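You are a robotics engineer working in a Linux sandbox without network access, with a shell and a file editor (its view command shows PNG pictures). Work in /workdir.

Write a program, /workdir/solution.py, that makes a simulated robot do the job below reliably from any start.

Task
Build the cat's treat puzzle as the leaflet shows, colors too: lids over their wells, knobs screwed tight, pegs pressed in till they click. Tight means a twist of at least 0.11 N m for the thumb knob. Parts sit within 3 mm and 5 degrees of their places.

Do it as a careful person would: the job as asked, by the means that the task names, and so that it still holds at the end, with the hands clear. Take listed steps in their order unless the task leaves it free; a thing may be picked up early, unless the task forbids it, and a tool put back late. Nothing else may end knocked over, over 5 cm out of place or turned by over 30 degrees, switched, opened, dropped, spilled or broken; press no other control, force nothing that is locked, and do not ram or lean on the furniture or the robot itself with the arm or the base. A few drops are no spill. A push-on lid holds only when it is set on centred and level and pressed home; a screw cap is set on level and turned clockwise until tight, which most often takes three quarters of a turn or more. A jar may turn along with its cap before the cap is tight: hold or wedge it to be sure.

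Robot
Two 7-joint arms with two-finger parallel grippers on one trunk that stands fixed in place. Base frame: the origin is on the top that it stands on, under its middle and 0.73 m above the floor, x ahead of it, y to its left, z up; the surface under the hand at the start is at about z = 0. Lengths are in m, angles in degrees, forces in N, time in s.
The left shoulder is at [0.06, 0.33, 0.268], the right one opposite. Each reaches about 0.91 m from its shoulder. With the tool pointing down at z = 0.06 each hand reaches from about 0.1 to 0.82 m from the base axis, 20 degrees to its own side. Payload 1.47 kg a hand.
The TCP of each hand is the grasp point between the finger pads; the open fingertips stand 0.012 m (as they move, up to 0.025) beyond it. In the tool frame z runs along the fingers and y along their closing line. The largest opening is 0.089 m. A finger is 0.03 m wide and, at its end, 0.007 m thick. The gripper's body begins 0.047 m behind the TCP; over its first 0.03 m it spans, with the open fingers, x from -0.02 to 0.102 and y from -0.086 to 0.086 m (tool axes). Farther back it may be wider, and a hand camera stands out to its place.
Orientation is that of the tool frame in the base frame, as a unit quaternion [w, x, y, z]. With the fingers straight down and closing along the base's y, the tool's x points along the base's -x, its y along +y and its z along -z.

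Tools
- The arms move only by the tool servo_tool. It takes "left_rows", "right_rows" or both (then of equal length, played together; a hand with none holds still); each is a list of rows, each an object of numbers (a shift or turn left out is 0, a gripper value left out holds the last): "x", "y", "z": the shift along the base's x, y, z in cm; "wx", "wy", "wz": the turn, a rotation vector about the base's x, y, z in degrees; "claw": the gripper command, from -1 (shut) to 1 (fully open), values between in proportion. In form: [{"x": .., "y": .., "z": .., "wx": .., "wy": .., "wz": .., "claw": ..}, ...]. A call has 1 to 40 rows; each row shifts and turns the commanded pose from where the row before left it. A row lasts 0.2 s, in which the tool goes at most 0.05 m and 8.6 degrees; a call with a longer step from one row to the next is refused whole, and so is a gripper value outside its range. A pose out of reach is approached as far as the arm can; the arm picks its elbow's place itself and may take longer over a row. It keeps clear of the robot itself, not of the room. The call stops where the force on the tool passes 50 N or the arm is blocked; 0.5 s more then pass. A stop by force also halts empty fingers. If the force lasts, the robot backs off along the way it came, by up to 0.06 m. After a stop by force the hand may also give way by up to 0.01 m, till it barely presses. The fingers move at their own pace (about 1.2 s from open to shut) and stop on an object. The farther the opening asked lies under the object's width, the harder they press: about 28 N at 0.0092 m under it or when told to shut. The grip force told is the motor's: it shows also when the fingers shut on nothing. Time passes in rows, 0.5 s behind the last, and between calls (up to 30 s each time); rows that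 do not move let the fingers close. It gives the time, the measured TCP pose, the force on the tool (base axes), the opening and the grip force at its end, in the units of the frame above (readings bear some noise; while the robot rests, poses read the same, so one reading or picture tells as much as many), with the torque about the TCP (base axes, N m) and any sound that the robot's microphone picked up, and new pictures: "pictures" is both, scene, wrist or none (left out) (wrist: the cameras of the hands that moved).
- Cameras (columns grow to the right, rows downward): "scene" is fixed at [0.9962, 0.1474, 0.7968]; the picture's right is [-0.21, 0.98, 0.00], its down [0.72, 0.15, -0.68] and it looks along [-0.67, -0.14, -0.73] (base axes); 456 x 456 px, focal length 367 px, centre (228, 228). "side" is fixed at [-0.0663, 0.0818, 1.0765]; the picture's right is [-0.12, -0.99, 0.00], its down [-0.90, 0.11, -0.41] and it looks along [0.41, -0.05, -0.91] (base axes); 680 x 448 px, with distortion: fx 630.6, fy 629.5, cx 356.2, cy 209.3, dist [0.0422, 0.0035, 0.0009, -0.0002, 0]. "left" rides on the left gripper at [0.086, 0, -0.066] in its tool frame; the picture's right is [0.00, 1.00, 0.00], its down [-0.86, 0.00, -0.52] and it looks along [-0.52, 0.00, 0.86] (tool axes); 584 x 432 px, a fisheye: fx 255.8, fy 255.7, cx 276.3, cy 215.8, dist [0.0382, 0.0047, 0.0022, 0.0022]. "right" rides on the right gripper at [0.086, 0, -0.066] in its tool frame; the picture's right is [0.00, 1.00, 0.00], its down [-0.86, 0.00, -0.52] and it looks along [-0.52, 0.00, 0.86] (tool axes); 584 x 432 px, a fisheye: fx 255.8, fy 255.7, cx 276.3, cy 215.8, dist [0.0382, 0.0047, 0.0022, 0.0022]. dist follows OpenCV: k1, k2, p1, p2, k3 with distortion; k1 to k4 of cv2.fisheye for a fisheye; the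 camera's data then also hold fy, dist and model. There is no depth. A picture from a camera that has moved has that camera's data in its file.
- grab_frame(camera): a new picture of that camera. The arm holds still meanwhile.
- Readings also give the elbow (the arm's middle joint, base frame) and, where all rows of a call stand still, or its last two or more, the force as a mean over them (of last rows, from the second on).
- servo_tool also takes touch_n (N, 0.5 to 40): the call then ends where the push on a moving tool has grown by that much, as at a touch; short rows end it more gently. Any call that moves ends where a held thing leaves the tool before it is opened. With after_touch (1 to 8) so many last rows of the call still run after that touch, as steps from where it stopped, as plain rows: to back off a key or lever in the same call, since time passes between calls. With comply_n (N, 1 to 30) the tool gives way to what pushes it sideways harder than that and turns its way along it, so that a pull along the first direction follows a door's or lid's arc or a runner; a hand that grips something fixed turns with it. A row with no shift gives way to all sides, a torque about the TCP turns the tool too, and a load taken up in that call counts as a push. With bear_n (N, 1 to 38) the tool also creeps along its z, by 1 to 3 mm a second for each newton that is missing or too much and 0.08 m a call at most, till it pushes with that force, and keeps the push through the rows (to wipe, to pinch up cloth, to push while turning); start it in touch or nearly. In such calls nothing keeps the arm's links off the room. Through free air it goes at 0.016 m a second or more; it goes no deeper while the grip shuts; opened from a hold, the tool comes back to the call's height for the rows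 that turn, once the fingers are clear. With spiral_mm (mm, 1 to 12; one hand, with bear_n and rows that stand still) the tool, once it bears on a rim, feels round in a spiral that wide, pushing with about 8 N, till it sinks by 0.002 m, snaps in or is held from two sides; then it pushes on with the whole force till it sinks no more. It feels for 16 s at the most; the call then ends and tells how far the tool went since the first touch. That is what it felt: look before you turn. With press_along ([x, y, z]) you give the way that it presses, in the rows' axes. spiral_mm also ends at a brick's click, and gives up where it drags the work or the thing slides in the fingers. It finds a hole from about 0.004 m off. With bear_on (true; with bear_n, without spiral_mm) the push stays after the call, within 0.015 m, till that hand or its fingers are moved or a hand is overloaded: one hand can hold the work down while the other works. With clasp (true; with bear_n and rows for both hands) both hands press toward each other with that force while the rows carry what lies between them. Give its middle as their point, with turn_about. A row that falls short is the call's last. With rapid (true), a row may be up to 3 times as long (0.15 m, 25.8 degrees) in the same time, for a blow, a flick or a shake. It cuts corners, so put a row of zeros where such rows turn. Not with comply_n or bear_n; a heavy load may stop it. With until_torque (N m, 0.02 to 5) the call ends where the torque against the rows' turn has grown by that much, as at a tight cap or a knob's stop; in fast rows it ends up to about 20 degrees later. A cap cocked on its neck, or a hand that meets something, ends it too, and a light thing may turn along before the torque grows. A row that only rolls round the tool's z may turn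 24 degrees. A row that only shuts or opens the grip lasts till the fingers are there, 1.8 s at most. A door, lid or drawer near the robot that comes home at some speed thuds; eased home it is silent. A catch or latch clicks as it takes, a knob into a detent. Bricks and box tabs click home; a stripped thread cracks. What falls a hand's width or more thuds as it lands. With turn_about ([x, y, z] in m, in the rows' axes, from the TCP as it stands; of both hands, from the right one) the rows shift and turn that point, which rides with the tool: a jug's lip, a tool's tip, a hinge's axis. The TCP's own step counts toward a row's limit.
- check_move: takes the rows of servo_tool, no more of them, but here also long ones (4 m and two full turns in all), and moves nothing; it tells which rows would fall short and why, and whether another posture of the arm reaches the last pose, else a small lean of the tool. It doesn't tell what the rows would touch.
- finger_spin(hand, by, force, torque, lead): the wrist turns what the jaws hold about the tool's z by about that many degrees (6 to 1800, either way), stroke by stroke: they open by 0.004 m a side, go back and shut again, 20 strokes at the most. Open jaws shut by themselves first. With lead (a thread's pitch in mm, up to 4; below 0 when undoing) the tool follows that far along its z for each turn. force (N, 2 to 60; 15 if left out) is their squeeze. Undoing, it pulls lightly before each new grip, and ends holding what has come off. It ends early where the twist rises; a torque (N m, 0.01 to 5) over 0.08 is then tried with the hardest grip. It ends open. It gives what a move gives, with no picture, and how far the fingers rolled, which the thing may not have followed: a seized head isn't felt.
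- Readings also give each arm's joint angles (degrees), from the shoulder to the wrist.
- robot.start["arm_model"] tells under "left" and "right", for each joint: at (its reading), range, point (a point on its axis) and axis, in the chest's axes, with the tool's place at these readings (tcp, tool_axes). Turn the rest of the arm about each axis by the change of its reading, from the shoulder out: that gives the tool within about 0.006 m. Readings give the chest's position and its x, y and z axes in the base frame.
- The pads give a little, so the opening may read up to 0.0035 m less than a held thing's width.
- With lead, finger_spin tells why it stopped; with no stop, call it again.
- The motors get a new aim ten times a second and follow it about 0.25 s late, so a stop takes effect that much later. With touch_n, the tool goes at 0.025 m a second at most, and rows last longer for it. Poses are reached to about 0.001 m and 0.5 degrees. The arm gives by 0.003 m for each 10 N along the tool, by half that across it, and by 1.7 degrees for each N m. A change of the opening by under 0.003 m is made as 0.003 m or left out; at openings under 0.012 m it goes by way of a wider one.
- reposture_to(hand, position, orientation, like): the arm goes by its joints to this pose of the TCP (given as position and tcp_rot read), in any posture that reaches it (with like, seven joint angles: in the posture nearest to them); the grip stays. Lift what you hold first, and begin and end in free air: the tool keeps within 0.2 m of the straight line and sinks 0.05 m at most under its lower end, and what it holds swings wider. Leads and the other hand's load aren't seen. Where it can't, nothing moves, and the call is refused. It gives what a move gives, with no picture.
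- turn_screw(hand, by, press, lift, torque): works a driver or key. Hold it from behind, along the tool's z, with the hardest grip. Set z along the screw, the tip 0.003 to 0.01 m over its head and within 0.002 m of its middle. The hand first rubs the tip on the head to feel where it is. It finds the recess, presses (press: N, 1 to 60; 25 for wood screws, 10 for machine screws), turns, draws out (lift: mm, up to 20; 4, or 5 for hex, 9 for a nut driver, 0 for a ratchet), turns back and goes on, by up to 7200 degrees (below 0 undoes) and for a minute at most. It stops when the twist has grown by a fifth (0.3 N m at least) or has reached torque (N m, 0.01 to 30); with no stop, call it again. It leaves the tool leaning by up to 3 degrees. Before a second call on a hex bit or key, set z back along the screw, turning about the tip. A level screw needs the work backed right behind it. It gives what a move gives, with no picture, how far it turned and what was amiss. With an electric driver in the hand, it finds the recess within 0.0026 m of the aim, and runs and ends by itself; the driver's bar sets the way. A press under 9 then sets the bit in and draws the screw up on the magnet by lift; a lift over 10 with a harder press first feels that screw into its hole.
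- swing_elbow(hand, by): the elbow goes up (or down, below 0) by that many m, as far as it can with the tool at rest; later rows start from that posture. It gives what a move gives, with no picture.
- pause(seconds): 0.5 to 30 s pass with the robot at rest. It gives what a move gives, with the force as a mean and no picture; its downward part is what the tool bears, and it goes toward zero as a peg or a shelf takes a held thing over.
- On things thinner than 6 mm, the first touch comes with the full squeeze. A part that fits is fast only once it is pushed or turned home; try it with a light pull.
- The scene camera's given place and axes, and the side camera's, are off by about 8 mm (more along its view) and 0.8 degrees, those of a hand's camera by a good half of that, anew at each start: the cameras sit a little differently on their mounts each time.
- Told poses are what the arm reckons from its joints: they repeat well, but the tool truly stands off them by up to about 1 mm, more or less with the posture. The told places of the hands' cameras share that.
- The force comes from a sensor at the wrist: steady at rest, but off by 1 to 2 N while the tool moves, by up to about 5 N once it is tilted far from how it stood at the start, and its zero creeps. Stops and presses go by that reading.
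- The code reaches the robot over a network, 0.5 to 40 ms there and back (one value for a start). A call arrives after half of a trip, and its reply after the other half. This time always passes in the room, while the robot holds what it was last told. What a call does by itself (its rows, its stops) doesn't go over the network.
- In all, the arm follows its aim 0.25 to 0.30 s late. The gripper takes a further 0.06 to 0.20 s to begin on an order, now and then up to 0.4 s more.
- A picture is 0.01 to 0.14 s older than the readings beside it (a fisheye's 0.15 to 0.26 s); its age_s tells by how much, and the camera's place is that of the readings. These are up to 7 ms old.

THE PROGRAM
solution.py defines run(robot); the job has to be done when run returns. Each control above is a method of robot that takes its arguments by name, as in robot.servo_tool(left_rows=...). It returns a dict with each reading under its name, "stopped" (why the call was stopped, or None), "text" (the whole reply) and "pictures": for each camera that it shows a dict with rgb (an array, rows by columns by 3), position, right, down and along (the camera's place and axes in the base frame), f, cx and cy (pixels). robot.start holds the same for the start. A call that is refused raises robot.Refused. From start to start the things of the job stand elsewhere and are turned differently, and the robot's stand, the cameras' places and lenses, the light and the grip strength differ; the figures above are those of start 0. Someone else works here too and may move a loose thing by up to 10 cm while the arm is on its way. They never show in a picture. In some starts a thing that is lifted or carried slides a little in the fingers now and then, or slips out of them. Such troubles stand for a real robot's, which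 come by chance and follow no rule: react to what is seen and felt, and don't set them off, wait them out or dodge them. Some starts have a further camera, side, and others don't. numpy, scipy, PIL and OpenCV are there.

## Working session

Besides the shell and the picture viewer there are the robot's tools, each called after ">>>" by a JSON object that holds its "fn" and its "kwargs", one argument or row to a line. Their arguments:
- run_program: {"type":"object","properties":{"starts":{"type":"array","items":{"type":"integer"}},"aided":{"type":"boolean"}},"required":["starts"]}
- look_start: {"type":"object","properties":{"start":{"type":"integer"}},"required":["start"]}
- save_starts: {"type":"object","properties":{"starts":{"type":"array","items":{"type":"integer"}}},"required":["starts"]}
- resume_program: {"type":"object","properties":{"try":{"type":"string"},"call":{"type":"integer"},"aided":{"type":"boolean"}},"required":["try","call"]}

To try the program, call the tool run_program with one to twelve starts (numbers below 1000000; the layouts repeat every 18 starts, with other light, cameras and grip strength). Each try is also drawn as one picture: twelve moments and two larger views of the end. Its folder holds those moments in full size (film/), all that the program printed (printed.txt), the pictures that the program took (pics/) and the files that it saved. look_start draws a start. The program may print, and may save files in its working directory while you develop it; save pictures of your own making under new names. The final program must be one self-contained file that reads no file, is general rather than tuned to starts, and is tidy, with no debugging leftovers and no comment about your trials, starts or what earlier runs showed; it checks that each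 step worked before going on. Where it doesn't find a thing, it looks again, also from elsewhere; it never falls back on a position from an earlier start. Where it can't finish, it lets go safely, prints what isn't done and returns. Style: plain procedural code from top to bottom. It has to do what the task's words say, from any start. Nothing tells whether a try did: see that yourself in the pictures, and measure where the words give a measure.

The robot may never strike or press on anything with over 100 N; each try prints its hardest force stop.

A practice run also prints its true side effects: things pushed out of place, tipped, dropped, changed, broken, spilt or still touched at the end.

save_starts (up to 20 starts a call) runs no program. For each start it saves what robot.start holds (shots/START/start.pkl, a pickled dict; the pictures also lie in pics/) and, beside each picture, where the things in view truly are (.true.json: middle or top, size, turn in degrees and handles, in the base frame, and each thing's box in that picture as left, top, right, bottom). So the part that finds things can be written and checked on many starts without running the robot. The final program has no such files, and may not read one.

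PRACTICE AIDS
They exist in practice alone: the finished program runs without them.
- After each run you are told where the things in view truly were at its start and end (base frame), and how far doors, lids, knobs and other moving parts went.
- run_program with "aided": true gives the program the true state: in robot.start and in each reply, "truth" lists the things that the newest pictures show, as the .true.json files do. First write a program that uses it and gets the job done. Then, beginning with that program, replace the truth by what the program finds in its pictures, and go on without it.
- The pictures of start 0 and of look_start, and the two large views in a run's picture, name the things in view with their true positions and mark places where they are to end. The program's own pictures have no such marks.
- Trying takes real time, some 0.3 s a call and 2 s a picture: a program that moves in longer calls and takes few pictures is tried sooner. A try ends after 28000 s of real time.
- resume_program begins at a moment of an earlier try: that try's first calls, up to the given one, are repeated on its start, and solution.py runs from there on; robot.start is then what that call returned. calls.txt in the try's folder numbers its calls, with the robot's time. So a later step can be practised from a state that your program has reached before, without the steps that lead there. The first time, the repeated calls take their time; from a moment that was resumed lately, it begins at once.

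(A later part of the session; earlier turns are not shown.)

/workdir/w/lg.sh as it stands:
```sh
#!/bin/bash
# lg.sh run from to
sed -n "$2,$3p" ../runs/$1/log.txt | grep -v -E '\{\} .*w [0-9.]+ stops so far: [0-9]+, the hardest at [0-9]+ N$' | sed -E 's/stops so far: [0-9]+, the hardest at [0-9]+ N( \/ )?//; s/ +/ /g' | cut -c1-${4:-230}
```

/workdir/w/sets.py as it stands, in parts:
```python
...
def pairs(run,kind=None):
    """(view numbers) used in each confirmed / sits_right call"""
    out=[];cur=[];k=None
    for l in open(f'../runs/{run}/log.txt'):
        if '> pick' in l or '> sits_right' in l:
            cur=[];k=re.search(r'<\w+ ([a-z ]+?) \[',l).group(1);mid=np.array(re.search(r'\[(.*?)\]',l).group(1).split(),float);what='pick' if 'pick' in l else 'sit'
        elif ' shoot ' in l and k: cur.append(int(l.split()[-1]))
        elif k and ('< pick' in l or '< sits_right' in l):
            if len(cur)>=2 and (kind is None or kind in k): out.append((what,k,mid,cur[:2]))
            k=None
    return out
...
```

```bash
cd /workdir/w && grep -n -E "SHORT|ODD" ../runs/013_start*/log.txt | sed -E 's/ +/ /g; s/..\/runs\/013_//; s/\/log.txt//' | grep -v -E ":[0-9]+: [0-9]{1,2} " | cut -c1-250; grep -h "reposture" ../runs/013_start*/log.txt | wc -l
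```

```text
start1:148: 105 158.6 travel ODD right [118.4 29.6 -63.9 121.1 34.7 50.3 -55.9] [ 73.821 14.458 -15.7549 122.7344 5.3404 43.2788 -35.0273]
start1:190: 119 179.6 travel ODD right [ 113.6 17.4 -117.2 153.5 3.2 41.2 -68.2] [ 6.788 -8.3909 -12.7873 152.8284 -22.6573 43.9484 -48.2062]
start1:196: 122 184.0 travel ODD right [ 115.7 13.5 -139.3 152.9 25.6 44.8 -128.9] [ -8.7277 -10.9136 -16.1512 153.6881 9.136 41.6702 -116.4285]
start1:208: 131 200.3 travel ODD right [138.9 38.8 -89.9 137.1 49.9 54.6 -74.8] [ 66.3944 0.6279 -15.1379 140.511 0.1499 38.4252 -38.297 ]
start1:239: 141 214.5 travel ODD right [ 147.6 35.8 -88.2 137.6 29.8 44.9 -112.6] [ 73.7758 1.407 -13.9856 137.9017 -21.8756 42.7972 -73.8228]
start1:252: 144 226.0 travel ODD right [ 135.4 55.8 -107.9 156.3 47.9 75.8 -45.7] [ 38.6679 -20.3507 -14.0225 160.2292 -7.1601 54.8057 1.0127]
start1:258: 147 232.3 travel ODD right [ 137.7 53.5 -105.4 151.7 40.6 75.1 -57. ] [ 46.1148 -15.8858 -13.9463 154.3671 -11.3218 60.756 -10.7742]
start1:269: 156 246.0 travel ODD right [127.7 49.3 -91.7 149. 42.8 63.5 -64.8] [ 45.705 -3.9473 -14.0316 151.6504 -14.3878 50.648 -18.7874]
start1:275: 160 254.8 travel ODD right [ 132.8 48.7 -101.6 149.9 42.4 66.2 -65.5] [ 43.985 -11.7208 -13.8399 152.9253 -12.7431 52.3691 -20.2524]
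start1:281: 163 259.7 travel ODD right [ 139.8 61.7 -112.2 160.6 59.8 70. -31.6] [ 35.2299 -27.6047 -12.963 165.7067 -9.0105 41.6374 19.8138]
start1:293: 170 274.3 travel ODD right [124. 52.6 -77.8 111.3 57.4 67.9 -66.6] [ 75.2739 19.2833 -15.8759 115.3441 7.4906 46.1315 -34.7517]
start1:421: 231 708.0 travel ODD left [ 29.5 -41.2 45.8 164.4 24.2 63.7 -40.6] [ 83.4642 -30.9153 -12.723 164.8659 -12.3701 60.5547 -9.125 ]
start1:427: 234 714.1 travel ODD left [ 19.7 -35.2 50.2 156.8 21.3 69.8 -29.7] [ 82.6512 -24.387 -13.7201 157.819 -8.7159 66.251 -1.973 ]
start1:438: 243 729.5 travel ODD left [ -9.3 -9.9 42.4 152.7 -11.4 48.2 -41.1] [ 45.2505 -7.6301 -13.1643 152.3663 -21.8533 50.2749 -33.1357]
start1:505: 274 786.4 travel ODD left [-32.8 -17.4 40. 152.9 6.3 75.7 -11.5] [ 21.2 -13.8805 -14.8539 152.7979 -5.2509 75.8305 0.1618]
start1:516: 283 802.4 travel ODD left [-26.7 15.3 50.2 132.8 -4.5 71.9 16.1] [ 38.7998 10.6377 -16.4003 132.2847 8.1764 72.8698 4.0766]
start1:521: 287 810.0 travel ODD left [-24.3 -13.6 52. 146.4 11. 57.9 -11.6] [ 42.4071 -8.8855 -14.6919 146.7997 -3.24 56.8443 0.3343]
start1:538: 299 831.9 travel ODD left [ 0.3 -12.1 59.3 148.7 16.8 38.7 -59.7] [ 72.8579 -6.755 -14.8113 149.1688 -2.9067 37.3543 -44.8344]
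start1:569: 308 844.0 travel ODD left [ -8.2 13.1 68.5 129. -13.7 62.1 9.5] [ 73.8069 4.9344 -15.5371 129.508 0.9684 60.7206 -2.42 ]
start1:581: 311 848.1 travel ODD left [ 9.1 -23.8 62. 149.4 17.9 58.4 -35.1] [ 85.0085 -12.1123 -14.1082 150.0087 -9.1622 56.398 -12.3487]
start1:773: 414 1036.2 travel ODD right [ 49.6 -35.7 -46.6 125.5 -25.3 81.6 -77.3] [ 4.3689 -22.5178 -12.7993 126.6486 -5.0466 75.387 -96.255 ]
start1:831: 443 1079.6 travel ODD left [ 65.8 -47.9 -54. 123.8 -36.4 89.3 -66.5] [ 4.3462 -22.5118 -12.8276 126.6375 -5.0553 75.3858 -96.2541]
start1:871: 468 1129.8 travel ODD right [ 57.4 -40. -50.7 124.3 -30.2 84.7 -72.4] [ 4.3689 -22.5178 -12.7993 126.6486 -5.0466 75.387 -96.255 ]
start1:927: 496 1171.4 travel ODD left [ 74. -57.1 -54.8 123.1 -43.6 95.9 -59.4] [ 4.3462 -22.5118 -12.8276 126.6375 -5.0553 75.3858 -96.2541]
start1:986: 538 1254.0 travel ODD right [ 58.1 -41.4 -51. 125. -31.3 85. -71.6] [ 4.3689 -22.5178 -12.7993 126.6486 -5.0466 75.387 -96.255 ]
start1:1045: 567 1291.3 travel ODD left [ 148.4 14.2 -136.1 138.9 12.5 52.3 33.6] [ 28.1033 -10.6179 -14.2915 139.3346 -3.3552 51.0044 46.1813]
start1:1052: 570 1298.2 travel ODD left [ 150.2 16.5 -136.1 141. 13.9 52. -78.9] [ 29.5268 -12.4557 -14.1615 141.5432 -3.9076 50.6172 -65.1324]
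start1:1065: 579 1312.5 travel ODD left [ 153. 15.5 -119.7 141.2 18.1 47.8 -70.4] [ 48.4501 -7.8639 -14.6078 141.5524 -2.531 46.0502 -54.3836]
start1:1096: 590 1327.2 travel ODD left [ 156.5 19.8 -112. 135.6 4.7 55.2 -80. ] [ 61.0025 -6.8126 -13.2006 134.7151 -18.7173 58.0704 -61.215 ]
start1:1109: 593 1332.5 travel ODD left [ 120.4 3.1 -105.5 129.4 -8.5 62.7 -40.9] [ 29.6004 -1.2245 -14.0458 129.8153 -12.09 62.7404 -37.7658]
start1:1116: 596 1337.5 travel ODD left [ 123.5 26.5 -120.1 142.2 24.7 55.6 -13.9] [ 19.9986 -13.4438 -13.8799 142.8792 -6.8034 52.0128 10.8831]
start1:1129: 605 1354.5 travel ODD left [127.7 35.4 -91.1 129.2 41.7 59.3 12.1] [ 58.164 1.0181 -15.2389 131.8391 -0.2919 47.0762 43.4227]
start1:1160: 616 1369.2 travel ODD left [ 93.9 34.8 -66.3 101.2 31.2 82.3 -11.8] [ 55.6675 17.9655 -17.3639 103.2262 7.7313 74.641 5.4009]
start1:1173: 619 1374.8 travel ODD left [ 135.3 27.9 -129.2 151.4 10.3 55.3 -65.5] [ 18.9859 -18.0023 -12.8541 150.8714 -18.9451 57.4269 -41.1627]
start1:1187: 622 1380.9 travel ODD left [ 130.6 38. -137.7 158.2 30.3 56. -52.7] [ 4.7238 -30.1985 -12.7315 159.7913 -8.4251 50.0671 -21.731 ]
start1:1207: 629 1397.0 travel ODD left [ 145.1 17.9 -108.8 134.5 20.9 53.3 -67.5] [ 53.4944 -5.915 -14.7014 135.2389 -2.0781 50.5018 -50.1027]
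start1:1238: 639 1411.5 travel ODD left [102.1 30.6 -76.2 109.1 28.3 81.4 -15.1] [ 52.8019 10.2206 -16.7534 110.9507 4.6335 74.2377 4.098 ]
start1:1255: 642 1417.3 travel ODD left [ 136.3 24.9 -153.1 126.3 11.5 76.7 -111.7] [ 4.3462 -22.5118 -12.8276 126.6375 -5.0553 75.3858 -96.2541]
start10:132: 101 152.6 travel ODD right [ 134. 30.9 -115.9 160. 20.4 40.6 -92.6] [ 22.1054 -15.5694 -11.4136 159.7453 -27.1816 41.8258 -57.4563]
start10:138: 104 157.5 travel ODD right [ 126.4 33.8 -119.5 157.9 40.2 47.9 -68.6] [ 15.2027 -19.1513 -13.7367 160.1917 -7.0175 38.658 -33.5019]
start10:150: 111 172.9 travel ODD right [136.7 61.3 -94.2 134.2 66.1 73.4 95.1] [ 66.5158 0.7922 -15.1631 140.1445 0.3848 38.9434 141.0387]
start10:181: 122 188.1 travel ODD right [123.7 41.3 -87.8 129.1 58.9 73. 33. ] [ 60.9293 4.4105 -16.3412 133.3462 21.1533 48.505 59.6244]
start10:194: 125 197.2 travel ODD right [ 163.3 59. -122.7 167.9 50.6 80.5 -5.1] [ 47.0824 -37.3035 -14.1749 172.1329 0.4078 56.4592 36.3449]
start10:200: 128 206.1 travel ODD right [ 165.6 51.9 -114.1 158.1 39.5 78.3 -39.9] [ 63.0675 -24.4353 -13.9042 161.1067 -6.88 62.964 3.0111]
start10:211: 137 222.8 travel ODD right [123.5 31.4 -92.3 148.7 29.7 58. -41.6] [ 42.9497 -2.494 -14.5895 149.9403 -8.034 51.9547 -10.6639]
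start10:217: 141 232.0 travel ODD right [ 130.3 34.9 -104.7 148.9 34.6 63.4 -33.8] [ 39.4923 -10.0543 -14.6321 150.9132 -4.6135 53.8869 -1.4043]
start10:223: 144 236.9 travel ODD right [ 143.9 55.7 -115.3 161.8 55.9 64.4 -1. ] [ 35.1626 -28.0349 -12.9215 165.9454 -9.0714 41.8428 47.6638]
start10:235: 153 254.4 travel ODD right [119.2 40.5 -67.5 112.1 44.5 58.9 -59.1] [ 75.5263 19.5223 -15.96 114.5159 7.2184 47.434 -34.8059]
start10:600: 345 896.1 travel ODD right [ 44.3 -40.4 -86.8 167.9 17.5 38.1 -124.1] [ -5.6584 -6.6085 -26.534 163.5118 58.6853 61.5443 -154.4453]
start10:619: 348 904.6 travel ODD left [ 26.1 26.4 35.7 110.9 24.9 25.8 110. ] [ 66.4716 22.729 -9.5355 108.2749 53.7138 35.8991 92.3792]
start10:921: 534 1193.6 travel ODD left [ 18. -60. -64.6 171.2 -8.6 48. 93.8] [-16.3094 -35.0339 -19.65 168.6066 40.2009 58.4145 57.2985]
start10:945: 547 1220.4 travel ODD left [ 82.8 -67.1 -54.1 121.5 -50.4 104.7 -53.1] [ 4.3488 -22.5166 -12.8265 126.6609 -5.0489 75.3636 -96.2486]
start10:1036: 590 1297.5 travel SHORT left [[ 0.3183 -0.12 0.1188] tilt0.4 yaw-165.3] [[ 0.3225 -0.1578 0.1342] tilt10.3 yaw-149.4] [ 36.6 20.6 24.1 110. 1.6 46.9 89. ]
start10:1334: 722 1513.4 travel ODD left [ 64.1 -46. -53.2 123.9 -35.4 88.5 -67.6] [ 4.3488 -22.5166 -12.8265 126.6609 -5.0489 75.3636 -96.2486]
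start12:821: 462 1104.7 travel ODD left [ 72.7 -54.9 -55. 122.9 -42.1 94.8 -61. ] [ 4.3468 -22.5089 -12.8239 126.677 -5.0504 75.3424 -96.243 ]
start12:883: 505 1181.2 travel ODD left [112.4 33.6 -67.5 115.3 37.8 57. 112.5] [ 67.5478 15.3354 -16.2131 117.5478 6.0687 47.8054 134.5006]
start12:938: 530 1213.3 travel ODD left [ 122.9 4.4 -118.2 130.6 5.2 52. 31.6] [ 20.5922 -2.4658 -15.011 131.0782 -0.817 51.2972 36.1321]
start12:945: 533 1218.7 travel ODD left [ 121.1 10.4 -115.4 134. 11.9 51.3 88.7] [ 21.9621 -4.6956 -14.8268 134.4077 -1.3628 50.3549 98.9763]
start12:958: 540 1230.7 travel ODD left [ 127. 14.6 -104.1 136.6 19.1 49. 99.7] [ 39.2288 -3.7783 -14.8954 137.4055 -1.3802 46.4046 115.3639]
start12:998: 556 1250.3 travel ODD left [ 142.4 10.9 -121.9 132.3 11.6 53.9 42.9] [ 37.2086 -5.7601 -14.6979 132.4697 -1.8228 53.1102 53.7034]
start12:1011: 559 1255.2 travel ODD left [ 122.7 4.1 -127.1 131.2 4.3 51.2 23. ] [ 11.3014 -2.5814 -15.0006 131.1901 -0.8548 51.2973 26.8766]
start12:1018: 562 1259.3 travel ODD left [ 122.8 8.4 -126.2 134.7 8.6 50.7 -8.4] [ 12.2333 -5.2739 -14.7768 135.0428 -1.551 50.1832 -0.6704]
start12:1031: 571 1276.6 travel ODD left [111.3 15.9 -80. 129. 20.5 49.9 18.6] [ 48.9634 2.8725 -15.4108 129.8436 0.8415 47.119 33.4313]
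start12:1068: 586 1302.8 travel ODD left [ 83.9 23.8 -67.8 112.5 34.2 73. 31.2] [ 40.1061 10.7726 -17.7396 113.8106 16.5491 66.1433 44.3214]
start12:1081: 589 1309.3 travel ODD left [ 70. 28.3 -92.9 135. 55.6 51.2 90.9] [ -2.365 -1.3098 -16.281 139.0648 19.7744 33.7408 115.6652]
start12:1095: 592 1314.9 travel ODD left [ 59. 28.2 -77.4 122. 33.9 56.6 58.2] [ 2.9049 7.5928 -15.8388 123.9904 3.4386 48.7314 80.3233]
start12:1115: 599 1330.0 travel ODD left [116.9 43. -98.2 128.5 46.9 68.1 83.6] [ 44.3111 -2.9967 -14.9532 132.1828 -1.1614 50.7945 119.8952]
start12:1146: 610 1345.4 travel ODD left [ 90.6 21.5 -77.7 115.8 32.1 74.6 28.8] [ 36.6473 5.8551 -17.2526 117.3526 14.1456 67.5988 42.7406]
start12:1163: 613 1352.6 travel ODD left [ 124.4 27.8 -143.8 125.7 16.3 78.1 -116.3] [ 4.3468 -22.5089 -12.8239 126.677 -5.0504 75.3424 -96.243 ]
start2:573: 310 827.7 travel SHORT left [[ 0.4361 -0.0692 0.1013] tilt0.5 yaw-151.7] [[ 0.408 -0.1503 0.1218] tilt20.0 yaw-126.9] [ 46.9 24.9 2.4 105.2 25. 44. 85.6]
start2:672: 365 920.4 travel ODD left [ 50.9 -36.2 -47.6 125.1 -25.7 82. -76.5] [ 4.3454 -22.4998 -12.829 126.6566 -5.0519 75.356 -96.26 ]
start2:769: 420 1017.2 travel ODD left [ 52.9 -37.3 -48.6 124.9 -27.2 82.8 -75.1] [ 4.3454 -22.4998 -12.829 126.6566 -5.0519 75.356 -96.26 ]
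start2:898: 509 1171.4 travel ODD left [ 48.8 -45.3 -85.7 168.1 -1.3 23.6 84.1] [ 5.655 -11.654 -28.2014 163.1133 63.2682 45.3111 39.3578]
start2:922: 522 1198.3 travel ODD left [ 78.6 -62.2 -54.8 122.2 -47.1 100.5 -56.2] [ 4.3454 -22.4998 -12.829 126.6566 -5.0519 75.356 -96.26 ]
start4:364: 222 683.7 travel ODD right [ 79.5 -63.5 -54.3 122.1 -48. 101.8 -55. ] [ 4.3586 -22.5195 -12.8118 126.6803 -5.0445 75.3458 -96.2761]
start4:777: 452 1075.6 travel ODD left [ 64.3 -46.6 -53.4 124. -35.2 88.7 -67.5] [ 4.3469 -22.4978 -12.8234 126.6726 -5.0443 75.3433 -96.2586]
start4:866: 500 1159.3 travel ODD left [ 78.4 -62.2 -54.7 122.1 -47. 100.4 -56.3] [ 4.3469 -22.4978 -12.8234 126.6726 -5.0443 75.3433 -96.2586]
start4:1190: 733 1544.2 travel SHORT right [[ 0.3718 -0.2848 0.0867] tilt45.0 yaw64.6] [[ 0.3707 -0.2618 0.0886] tilt39.6 yaw98.7] [ -9. -10.8 0.3 159.5 58.9 48.3 29.5]
start5:651: 372 936.8 travel ODD right [ 65.8 -54.3 -97.9 165.8 -2.7 21.2 -100.3] [ 12.9068 -1.4267 -29.0763 158.6845 73.5687 57.7143 -152.9188]
start5:734: 414 1002.4 travel ODD left [ 50.2 -35.8 -46.9 125.2 -25.6 81.8 -77.1] [ 4.3415 -22.502 -12.8312 126.6803 -5.052 75.3395 -96.2494]
start5:751: 427 1027.9 travel ODD right [ -8.1 29.3 -23.5 145.2 -105.2 -67.7 -174.9] [ 11.456 -6.6207 -28.2714 159.5665 69.5049 57.0747 32.0708]
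start5:775: 440 1055.4 travel ODD right [-129.4 -43.7 78.2 100.2 -137.4 -90.6 35. ] [ 4.367 -22.5072 -12.7989 126.6756 -5.0452 75.3465 -96.2601]
start5:834: 468 1102.8 travel ODD left [ 67.7 -49.8 -54.3 123.2 -37.9 91. -65. ] [ 4.3415 -22.502 -12.8312 126.6803 -5.052 75.3395 -96.2494]
start5:896: 510 1190.4 travel ODD left [113.8 35.4 -69.3 115.4 40. 57.8 105.8] [ 67.5964 15.4596 -16.2155 117.6468 5.8552 47.7565 129.4059]
start5:951: 537 1225.2 travel ODD left [ 120.9 6.2 -116.4 131.4 7.4 51.4 29.9] [ 20.6117 -2.6344 -15.0077 131.1604 -0.8723 51.3857 36.1966]
start5:958: 540 1231.1 travel ODD left [ 117.5 11.7 -112.4 133.3 13.8 52.3 90.9] [ 21.7128 -4.6596 -14.8295 133.9811 -1.497 50.5302 102.7201]
start5:971: 549 1246.1 travel ODD left [ 125.7 16.8 -103. 136.8 22.4 49.4 96.7] [ 39.0916 -4.0157 -14.9247 137.7149 -0.9398 46.0747 114.6298]
start5:1002: 560 1262.1 travel ODD left [ 139.4 12.6 -119.2 132.6 13.7 54.1 41.4] [ 37.1851 -6.0056 -14.6865 132.5752 -1.8961 53.2514 53.744 ]
start5:1015: 563 1267.3 travel ODD left [ 126.2 3.9 -130.4 131.1 3.6 51.5 23.6] [ 11.3386 -2.723 -14.9996 131.2759 -0.9016 51.3562 26.9513]
start5:1022: 566 1272.5 travel ODD left [ 123.9 8.6 -127.5 134.9 8.8 50.6 81.7] [ 12.2011 -5.4883 -14.7575 135.2025 -1.7831 50.0235 89.7904]
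start5:1035: 575 1290.1 travel ODD left [110.6 15.2 -78.9 129. 19.6 49.7 109.1] [ 49.0811 3.0501 -15.4359 129.8047 0.9263 47.2217 123.2138]
start5:1066: 586 1305.5 travel ODD left [106.9 4.4 -76.2 124.9 5.1 54.2 57.4] [ 46.9202 1.035 -15.3775 125.0318 0.341 53.9668 61.377 ]
start5:1079: 589 1311.0 travel ODD left [ 77. -35.9 -82.2 133.3 -36.6 74.5 18.8] [ 2.8482 -3.4605 -14.6607 135.9407 -4.3883 62.1874 -9.0854]
start5:1093: 592 1316.4 travel ODD left [ 43.6 -39.7 -57.7 152. -38.8 58.8 68.7] [ -1.8175 -22.758 -13.4856 154.5772 -7.0066 47.9104 43.2391]
start5:1159: 615 1358.1 travel ODD left [ 76.5 -59.4 -54.8 122.5 -45.5 98.5 -58. ] [ 4.3415 -22.502 -12.8312 126.6803 -5.052 75.3395 -96.2494]
start6:403: 231 669.6 travel ODD right [ 67.2 -49.4 -54.1 123.7 -37.8 90.4 -64.9] [ 4.3694 -22.5072 -12.7956 126.677 -5.0461 75.3432 -96.2481]
start6:421: 245 699.6 travel SHORT left [[ 0.2921 -0.1778 0.0761] tilt34.8 yaw145.0] [[ 0.282 -0.1208 0.2357] tilt34.9 yaw145.0] [ 39.9 38.4 27.6 66.7 0.9 108.9 31.7]
start6:423: 246 701.9 travel SHORT left [[ 0.3121 -0.1778 0.0761] tilt34.8 yaw145.0] [[ 0.2816 -0.1215 0.346 ] tilt34.9 yaw144.8] [ 49.8 51.5 27.1 23.6 -0.4 137. 37.5]
start6:425: 247 703.2 travel SHORT left [[ 0.3321 -0.1778 0.0761] tilt34.8 yaw145.0] [[ 0.2821 -0.1218 0.3447] tilt34.9 yaw144.8] [ 49.3 50.8 27.2 25.1 -0.4 136.2 37.4]
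start6:456: 268 754.4 travel SHORT right [[ 0.3754 -0.2518 0.0964] tilt55.1 yaw74.2] [[ 0.3549 -0.2257 0.2071] tilt50.3 yaw31.9] [ 54.1 -115.1 -81.1 171.7 -74.3 67. -175.4]
start6:480: 283 794.5 travel ODD right [ 68. -49.3 -54.5 123.2 -38. 90.7 -65. ] [ 4.3694 -22.5072 -12.7956 126.677 -5.0461 75.3432 -96.2481]
start6:583: 324 866.0 travel ODD right [ 110.8 -40.1 -100.6 124.4 -48.2 58.1 -52.3] [ 19.1635 9.9599 -15.582 127.912 3.929 42.5492 -89.1157]
start6:589: 327 872.6 travel ODD right [ 142.1 -41.5 -125.9 97.7 -32.4 78.6 15.8] [ 18.8167 29.0724 -16.5415 99.3338 5.7118 71.0141 -10.8136]
start6:600: 335 886.4 travel ODD right [ 132.9 -27.6 -113.3 132.3 -24.9 59.8 28.3] [ 34.1292 11.4641 -15.7099 133.2955 6.9552 55.6243 3.1968]
start6:606: 339 894.9 travel ODD right [122.6 -23.8 -92.9 135.8 -35.1 63. -5.8] [ 41.7435 1.2845 -14.4725 137.7369 -9.5738 54.0862 -26.2742]
start6:612: 342 899.5 travel ODD right [ 81.8 -28.7 -64.1 153.6 -36.6 46.1 37.1] [ 34.1702 -14.2743 -14.1829 155.7545 -5.6187 38.2176 14.0173]
start6:623: 350 913.9 travel ODD right [ 60.7 -78.7 -108.4 161.5 -52.5 34.4 -65.9] [ 12.82 -1.1482 -29.0196 158.4925 73.6343 57.8585 -152.8245]
start6:647: 363 936.9 travel ODD right [ 67.3 -49.3 -54. 123.7 -37.8 90.7 -64.8] [ 4.3694 -22.5072 -12.7956 126.677 -5.0461 75.3432 -96.2481]
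start6:706: 391 977.9 travel ODD right [ 90.6 -25.9 -83.5 141.9 -36. 47.5 -25.9] [ 22.0614 -3.5291 -14.931 144.1433 -1.4478 39.27 -51.7458]
start6:712: 394 983.5 travel ODD right [ 75.9 -14.7 -70.2 147.1 -21.5 40.1 30.9] [ 21.7877 -5.532 -14.8475 147.6851 -2.3276 37.6799 16.4968]
start6:723: 403 997.5 travel ODD right [ 126.8 16.6 -113.3 159.2 30. 31.2 -6.7] [ 21.4425 -7.9646 -14.8323 160.7227 -4.2535 27.1277 17.6184]
start6:728: 407 1005.5 travel ODD right [104.6 -5.8 -93. 138.6 -12.3 56.5 -9.5] [ 26.0568 -0.0347 -14.6875 139.028 -5.7914 55.382 -14.7615]
start6:734: 410 1010.5 travel ODD right [ 74.7 -34.7 -68.2 153.3 -43.4 50.1 -41.3] [ 22.7093 -14.7423 -14.1365 156.1668 -5.7673 38.2833 -69.5033]
start6:745: 419 1028.7 travel ODD right [ 58.5 -34.2 -79. 163.4 42.2 33.8 50.1] [ 10.4659 -7.2787 -27.8944 159.5634 68.5527 57.3188 32.491 ]
start6:769: 432 1055.9 travel ODD right [ 67.1 -49.8 -53.9 123.8 -37.9 90.8 -65.2] [ 4.3694 -22.5072 -12.7956 126.677 -5.0461 75.3432 -96.2481]
start6:828: 462 1099.2 travel ODD right [ 161.7 -28.2 -125.9 123.2 -31.4 24.5 -4.1] [ 47.865 17.1461 -11.6333 123.1846 28.098 23.8809 -46.9445]
start6:834: 465 1104.2 travel ODD right [ 171.9 -48.9 -119.1 95.8 -46.6 64.5 -26.6] [ 52.0919 30.68 -15.8517 98.9428 10.189 51.7599 -60.8819]
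start6:868: 487 1151.2 travel ODD right [ 72. -54.8 -54.6 123.3 -42. 94.2 -60.8] [ 4.3694 -22.5072 -12.7956 126.677 -5.0461 75.3432 -96.2481]
start6:925: 513 1190.7 travel ODD left [ 70. -52.4 -54.6 123.4 -40.1 92.6 -62.8] [ 4.3534 -22.5065 -12.8193 126.6549 -5.0489 75.3553 -96.2458]
start6:927: 514 1193.7 travel ODD right [106.6 -58.2 -93.7 126. -81.1 66.7 -97.1] [ 17.6784 11.4001 -16.4148 132.4637 -11.4256 24.2123 -138.1783]
start6:933: 517 1198.8 travel ODD right [ 116.3 -59.1 -100.9 108.4 -63. 71.4 -46.2] [ 13.2708 22.5281 -15.6904 112.8835 7.95 45.6412 -90.1188]
start6:944: 525 1216.7 travel ODD right [ 64.9 -52.9 -94.6 166. 2.9 21.9 76.5] [ 13.4263 -3.5138 -28.9647 158.9598 72.5425 56.9486 29.3484]
start6:968: 538 1244.1 travel ODD right [ 79. -62.2 -54.7 122.1 -47.2 100.6 -55.5] [ 4.3694 -22.5072 -12.7956 126.677 -5.0461 75.3432 -96.2481]
start6:973: 540 1249.2 travel ODD left [111. 31. -65. 115.7 34. 55.6 121.8] [ 67.7749 15.1214 -16.2111 117.7455 5.5258 47.9406 141.4421]
start6:1028: 567 1283.8 travel ODD left [ 126.4 4.5 -121.6 130.7 4.9 51.9 31.7] [ 20.6672 -2.6155 -15.0005 131.0474 -0.8656 51.466 36.2364]
start6:1035: 570 1288.3 travel ODD left [ 132.6 6.9 -126.9 133.6 8.1 51.6 0.3] [ 21.8261 -4.3644 -14.8911 133.8198 -0.809 51.0681 7.4297]
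start6:1048: 579 1302.4 travel ODD left [ 137.6 10.1 -114.2 137.3 12.9 47.8 14.4] [ 39.1552 -4.1887 -14.8869 137.6203 -1.2121 46.6472 24.9541]
start6:1079: 590 1316.9 travel ODD left [ 146.7 -27.4 -112.2 108.9 -24.5 78. 14.1] [ 40.8978 12.3668 -16.5707 110.6325 2.1132 72.4236 -6.655 ]
start6:1092: 593 1321.7 travel ODD left [ 117.9 -20.4 -104.5 120. -32. 69.7 -30.4] [ 22.3029 5.8846 -14.6175 121.8397 -11.7031 62.2189 -45.9932]
start6:1099: 596 1326.0 travel ODD left [ 81.5 -29.6 -78.5 132.6 -34.4 58.8 -56.9] [ 12.6881 -4.9566 -14.784 134.2448 -1.6269 50.5742 -81.9617]
start8:337: 199 665.2 travel ODD left [ 80.3 -10.1 -72.4 147.3 0.3 53.1 -149.9] [ 24.6713 -3.0052 -16.1577 147.0691 10.9193 53.8656 -158.4948]
start8:742: 408 1034.8 travel ODD left [ 59.2 -42.3 -51.6 124.5 -31.5 85.7 -71.3] [ 4.3581 -22.5059 -12.808 126.7081 -5.0429 75.314 -96.2543]
start8:850: 462 1139.5 travel ODD left [ 59.3 -9.4 -60.4 133.8 -10.7 51.3 -1.9] [ 12.665 -4.7751 -14.7796 134.075 -1.6463 50.5206 -8.6087]
start8:863: 471 1156.6 travel ODD left [ 86.4 -8.7 -60.7 138. -10.9 46.7 -55.9] [ 40.0504 -4.2004 -14.8089 137.9867 -2.0476 46.0453 -62.9159]
start8:1005: 530 1246.2 travel ODD left [ 56. -16.5 -65.7 138.2 -13.6 41.6 -30.1] [ 4.4948 -6.9018 -15.3028 138.2443 7.1067 41.024 -45.8734]
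start8:1019: 536 1258.8 travel ODD left [ 108. 11.9 -102.9 131.4 15.2 52.2 27.2] [ 22.2674 -2.5526 -14.9933 131.6744 -0.7362 50.7842 39.7532]
start8:1031: 541 1270.9 travel ODD left [ 125.2 10.6 -119.2 136.5 20.1 41.3 -38.1] [ 21.9435 -5.4925 -15.1115 137.3007 3.9284 38.8584 -26.075 ]
start8:1034: 544 1276.5 travel ODD left [ 129. 4.7 -124.4 131.9 18.1 51.3 -96.6] [ 21.2728 -2.8602 -15.8556 132.1919 11.967 50.1976 -92.2221]
start8:1037: 547 1282.8 travel ODD left [ 129. 5.3 -121.1 130.9 16.8 56.8 -122.4] [ 24.8353 -2.811 -15.8604 131.1367 10.3922 55.6055 -117.1727]
start8:1040: 550 1291.7 travel ODD left [ 109.4 8.5 -126.3 136.7 15.6 39.8 -28.3] [ -1.3348 -5.1077 -15.0162 137.0309 2.3651 38.3221 -18.1392]
start8:1043: 553 1299.5 travel ODD left [ 153.8 -23.4 -115.3 113.7 -13.6 60.5 -105.3] [ 48.5693 11.9171 -17.2443 113.4101 14.1195 60.7842 -125.9995]
start8:1048: 559 1311.7 travel ODD left [ 24.4 -67.6 -51.8 159.1 -38.2 85.1 -113.2] [ -21.4854 -42.8386 -12.2553 161.9305 -3.5391 68.9974 -148.3953]
9
```

```bash
cd /workdir/w && ./lg.sh 013_start6 417 424 260; ./lg.sh 013_start6 454 456 300; grep -h -o "heard: [a-z ,]*" ../runs/013_start*/log.txt | sort | uniq -c; grep -h "finger_spin" ../runs/013_start1/log.txt | head -3 | cut -c1-520
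```

```text
 242 688.3 < close_on True cpu0.0 grip [18.9599 0. 50.642 ] axis [-0.571 -0.001 -0.821] x [ 0.5835 -0.7039 -0.405 ]
 243 690.0 < pick <move w0.042 c1.89 room10.0 op0.054> cpu1.7 
 243 690.0 > put_down (left)
 244 697.6 * servo_tool left {} [ 0.2817 -0.1215 0.3458] F [ 1.3 -0.4 0.4] w 0.0412 left hand out of reach, approached as far as the arm can: row 31 (row 31: the arm is stretched; short by 0.021 m and 0.0 degrees)
 245 699.6 travel SHORT left [[ 0.2921 -0.1778 0.0761] tilt34.8 yaw145.0] [[ 0.282 -0.1208 0.2357] tilt34.9 yaw145.0] [ 39.9 38.4 27.6 66.7 0.9 108.9 31.7]
 246 701.9 * servo_tool left {} [ 0.2816 -0.1215 0.346 ] F [ 1.2 -0.5 0.5] w 0.0412 left hand out of reach, approached as far as the arm can: row 7 (row 7: the arm is stretched; short by 0.01 m and 0.0 degrees)
 246 701.9 travel SHORT left [[ 0.3121 -0.1778 0.0761] tilt34.8 yaw145.0] [[ 0.2816 -0.1215 0.346 ] tilt34.9 yaw144.8] [ 49.8 51.5 27.1 23.6 -0.4 137. 37.5]
 247 703.2 * servo_tool left {} [ 0.2821 -0.1218 0.3447] F [ 1. -0.5 0.4] w 0.0412 left hand out of reach, approached as far as the arm can: row 2 (row 2: the arm is stretched; short by 0.009 m and 0.0 degrees)
 267 748.0 > hand_over (right)
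 268 754.4 * servo_tool right {} [ 0.3549 -0.2257 0.2071] F [-0.2 -0.2 -0.5] w 0.0416 right hand out of reach, approached as far as the arm can: row 28 (row 28: joint 2, 7 at its end (1 is at the shoulder); short by 0.008 m and 7.0 degrees)
 268 754.4 travel SHORT right [[ 0.3754 -0.2518 0.0964] tilt55.1 yaw74.2] [[ 0.3549 -0.2257 0.2071] tilt50.3 yaw31.9] [ 54.1 -115.1 -81.1 171.7 -74.3 67. -175.4]
     29 heard: snap
      2 heard: snap 
 177  343.2       * finger_spin right {'hand': 'right', 'by': 900, 'lead': 1.25, 'torque': 0.16} [0.3166 0.1228 0.0826] F [-0.4 -0.2 -0.8] w 0.0413 fingers rolled: 571.0 / strokes: 7
 178  398.5       * finger_spin right {'hand': 'right', 'by': 900, 'lead': 1.25, 'torque': 0.16} [0.3168 0.1231 0.0797] F [-0.4 -0.9 -0.7] w 0.0413 fingers rolled: 900.0 / strokes: 6
 179  458.1       * finger_spin right {'hand': 'right', 'by': 900, 'lead': 1.25, 'torque': 0.16} [0.3163 0.1225 0.0781] F [-0.1 -1.1 -0.5] w 0.0416 fingers rolled: 679.0 / strokes: 6 / stopped: the twist at the wrist rose to the torque asked for
```

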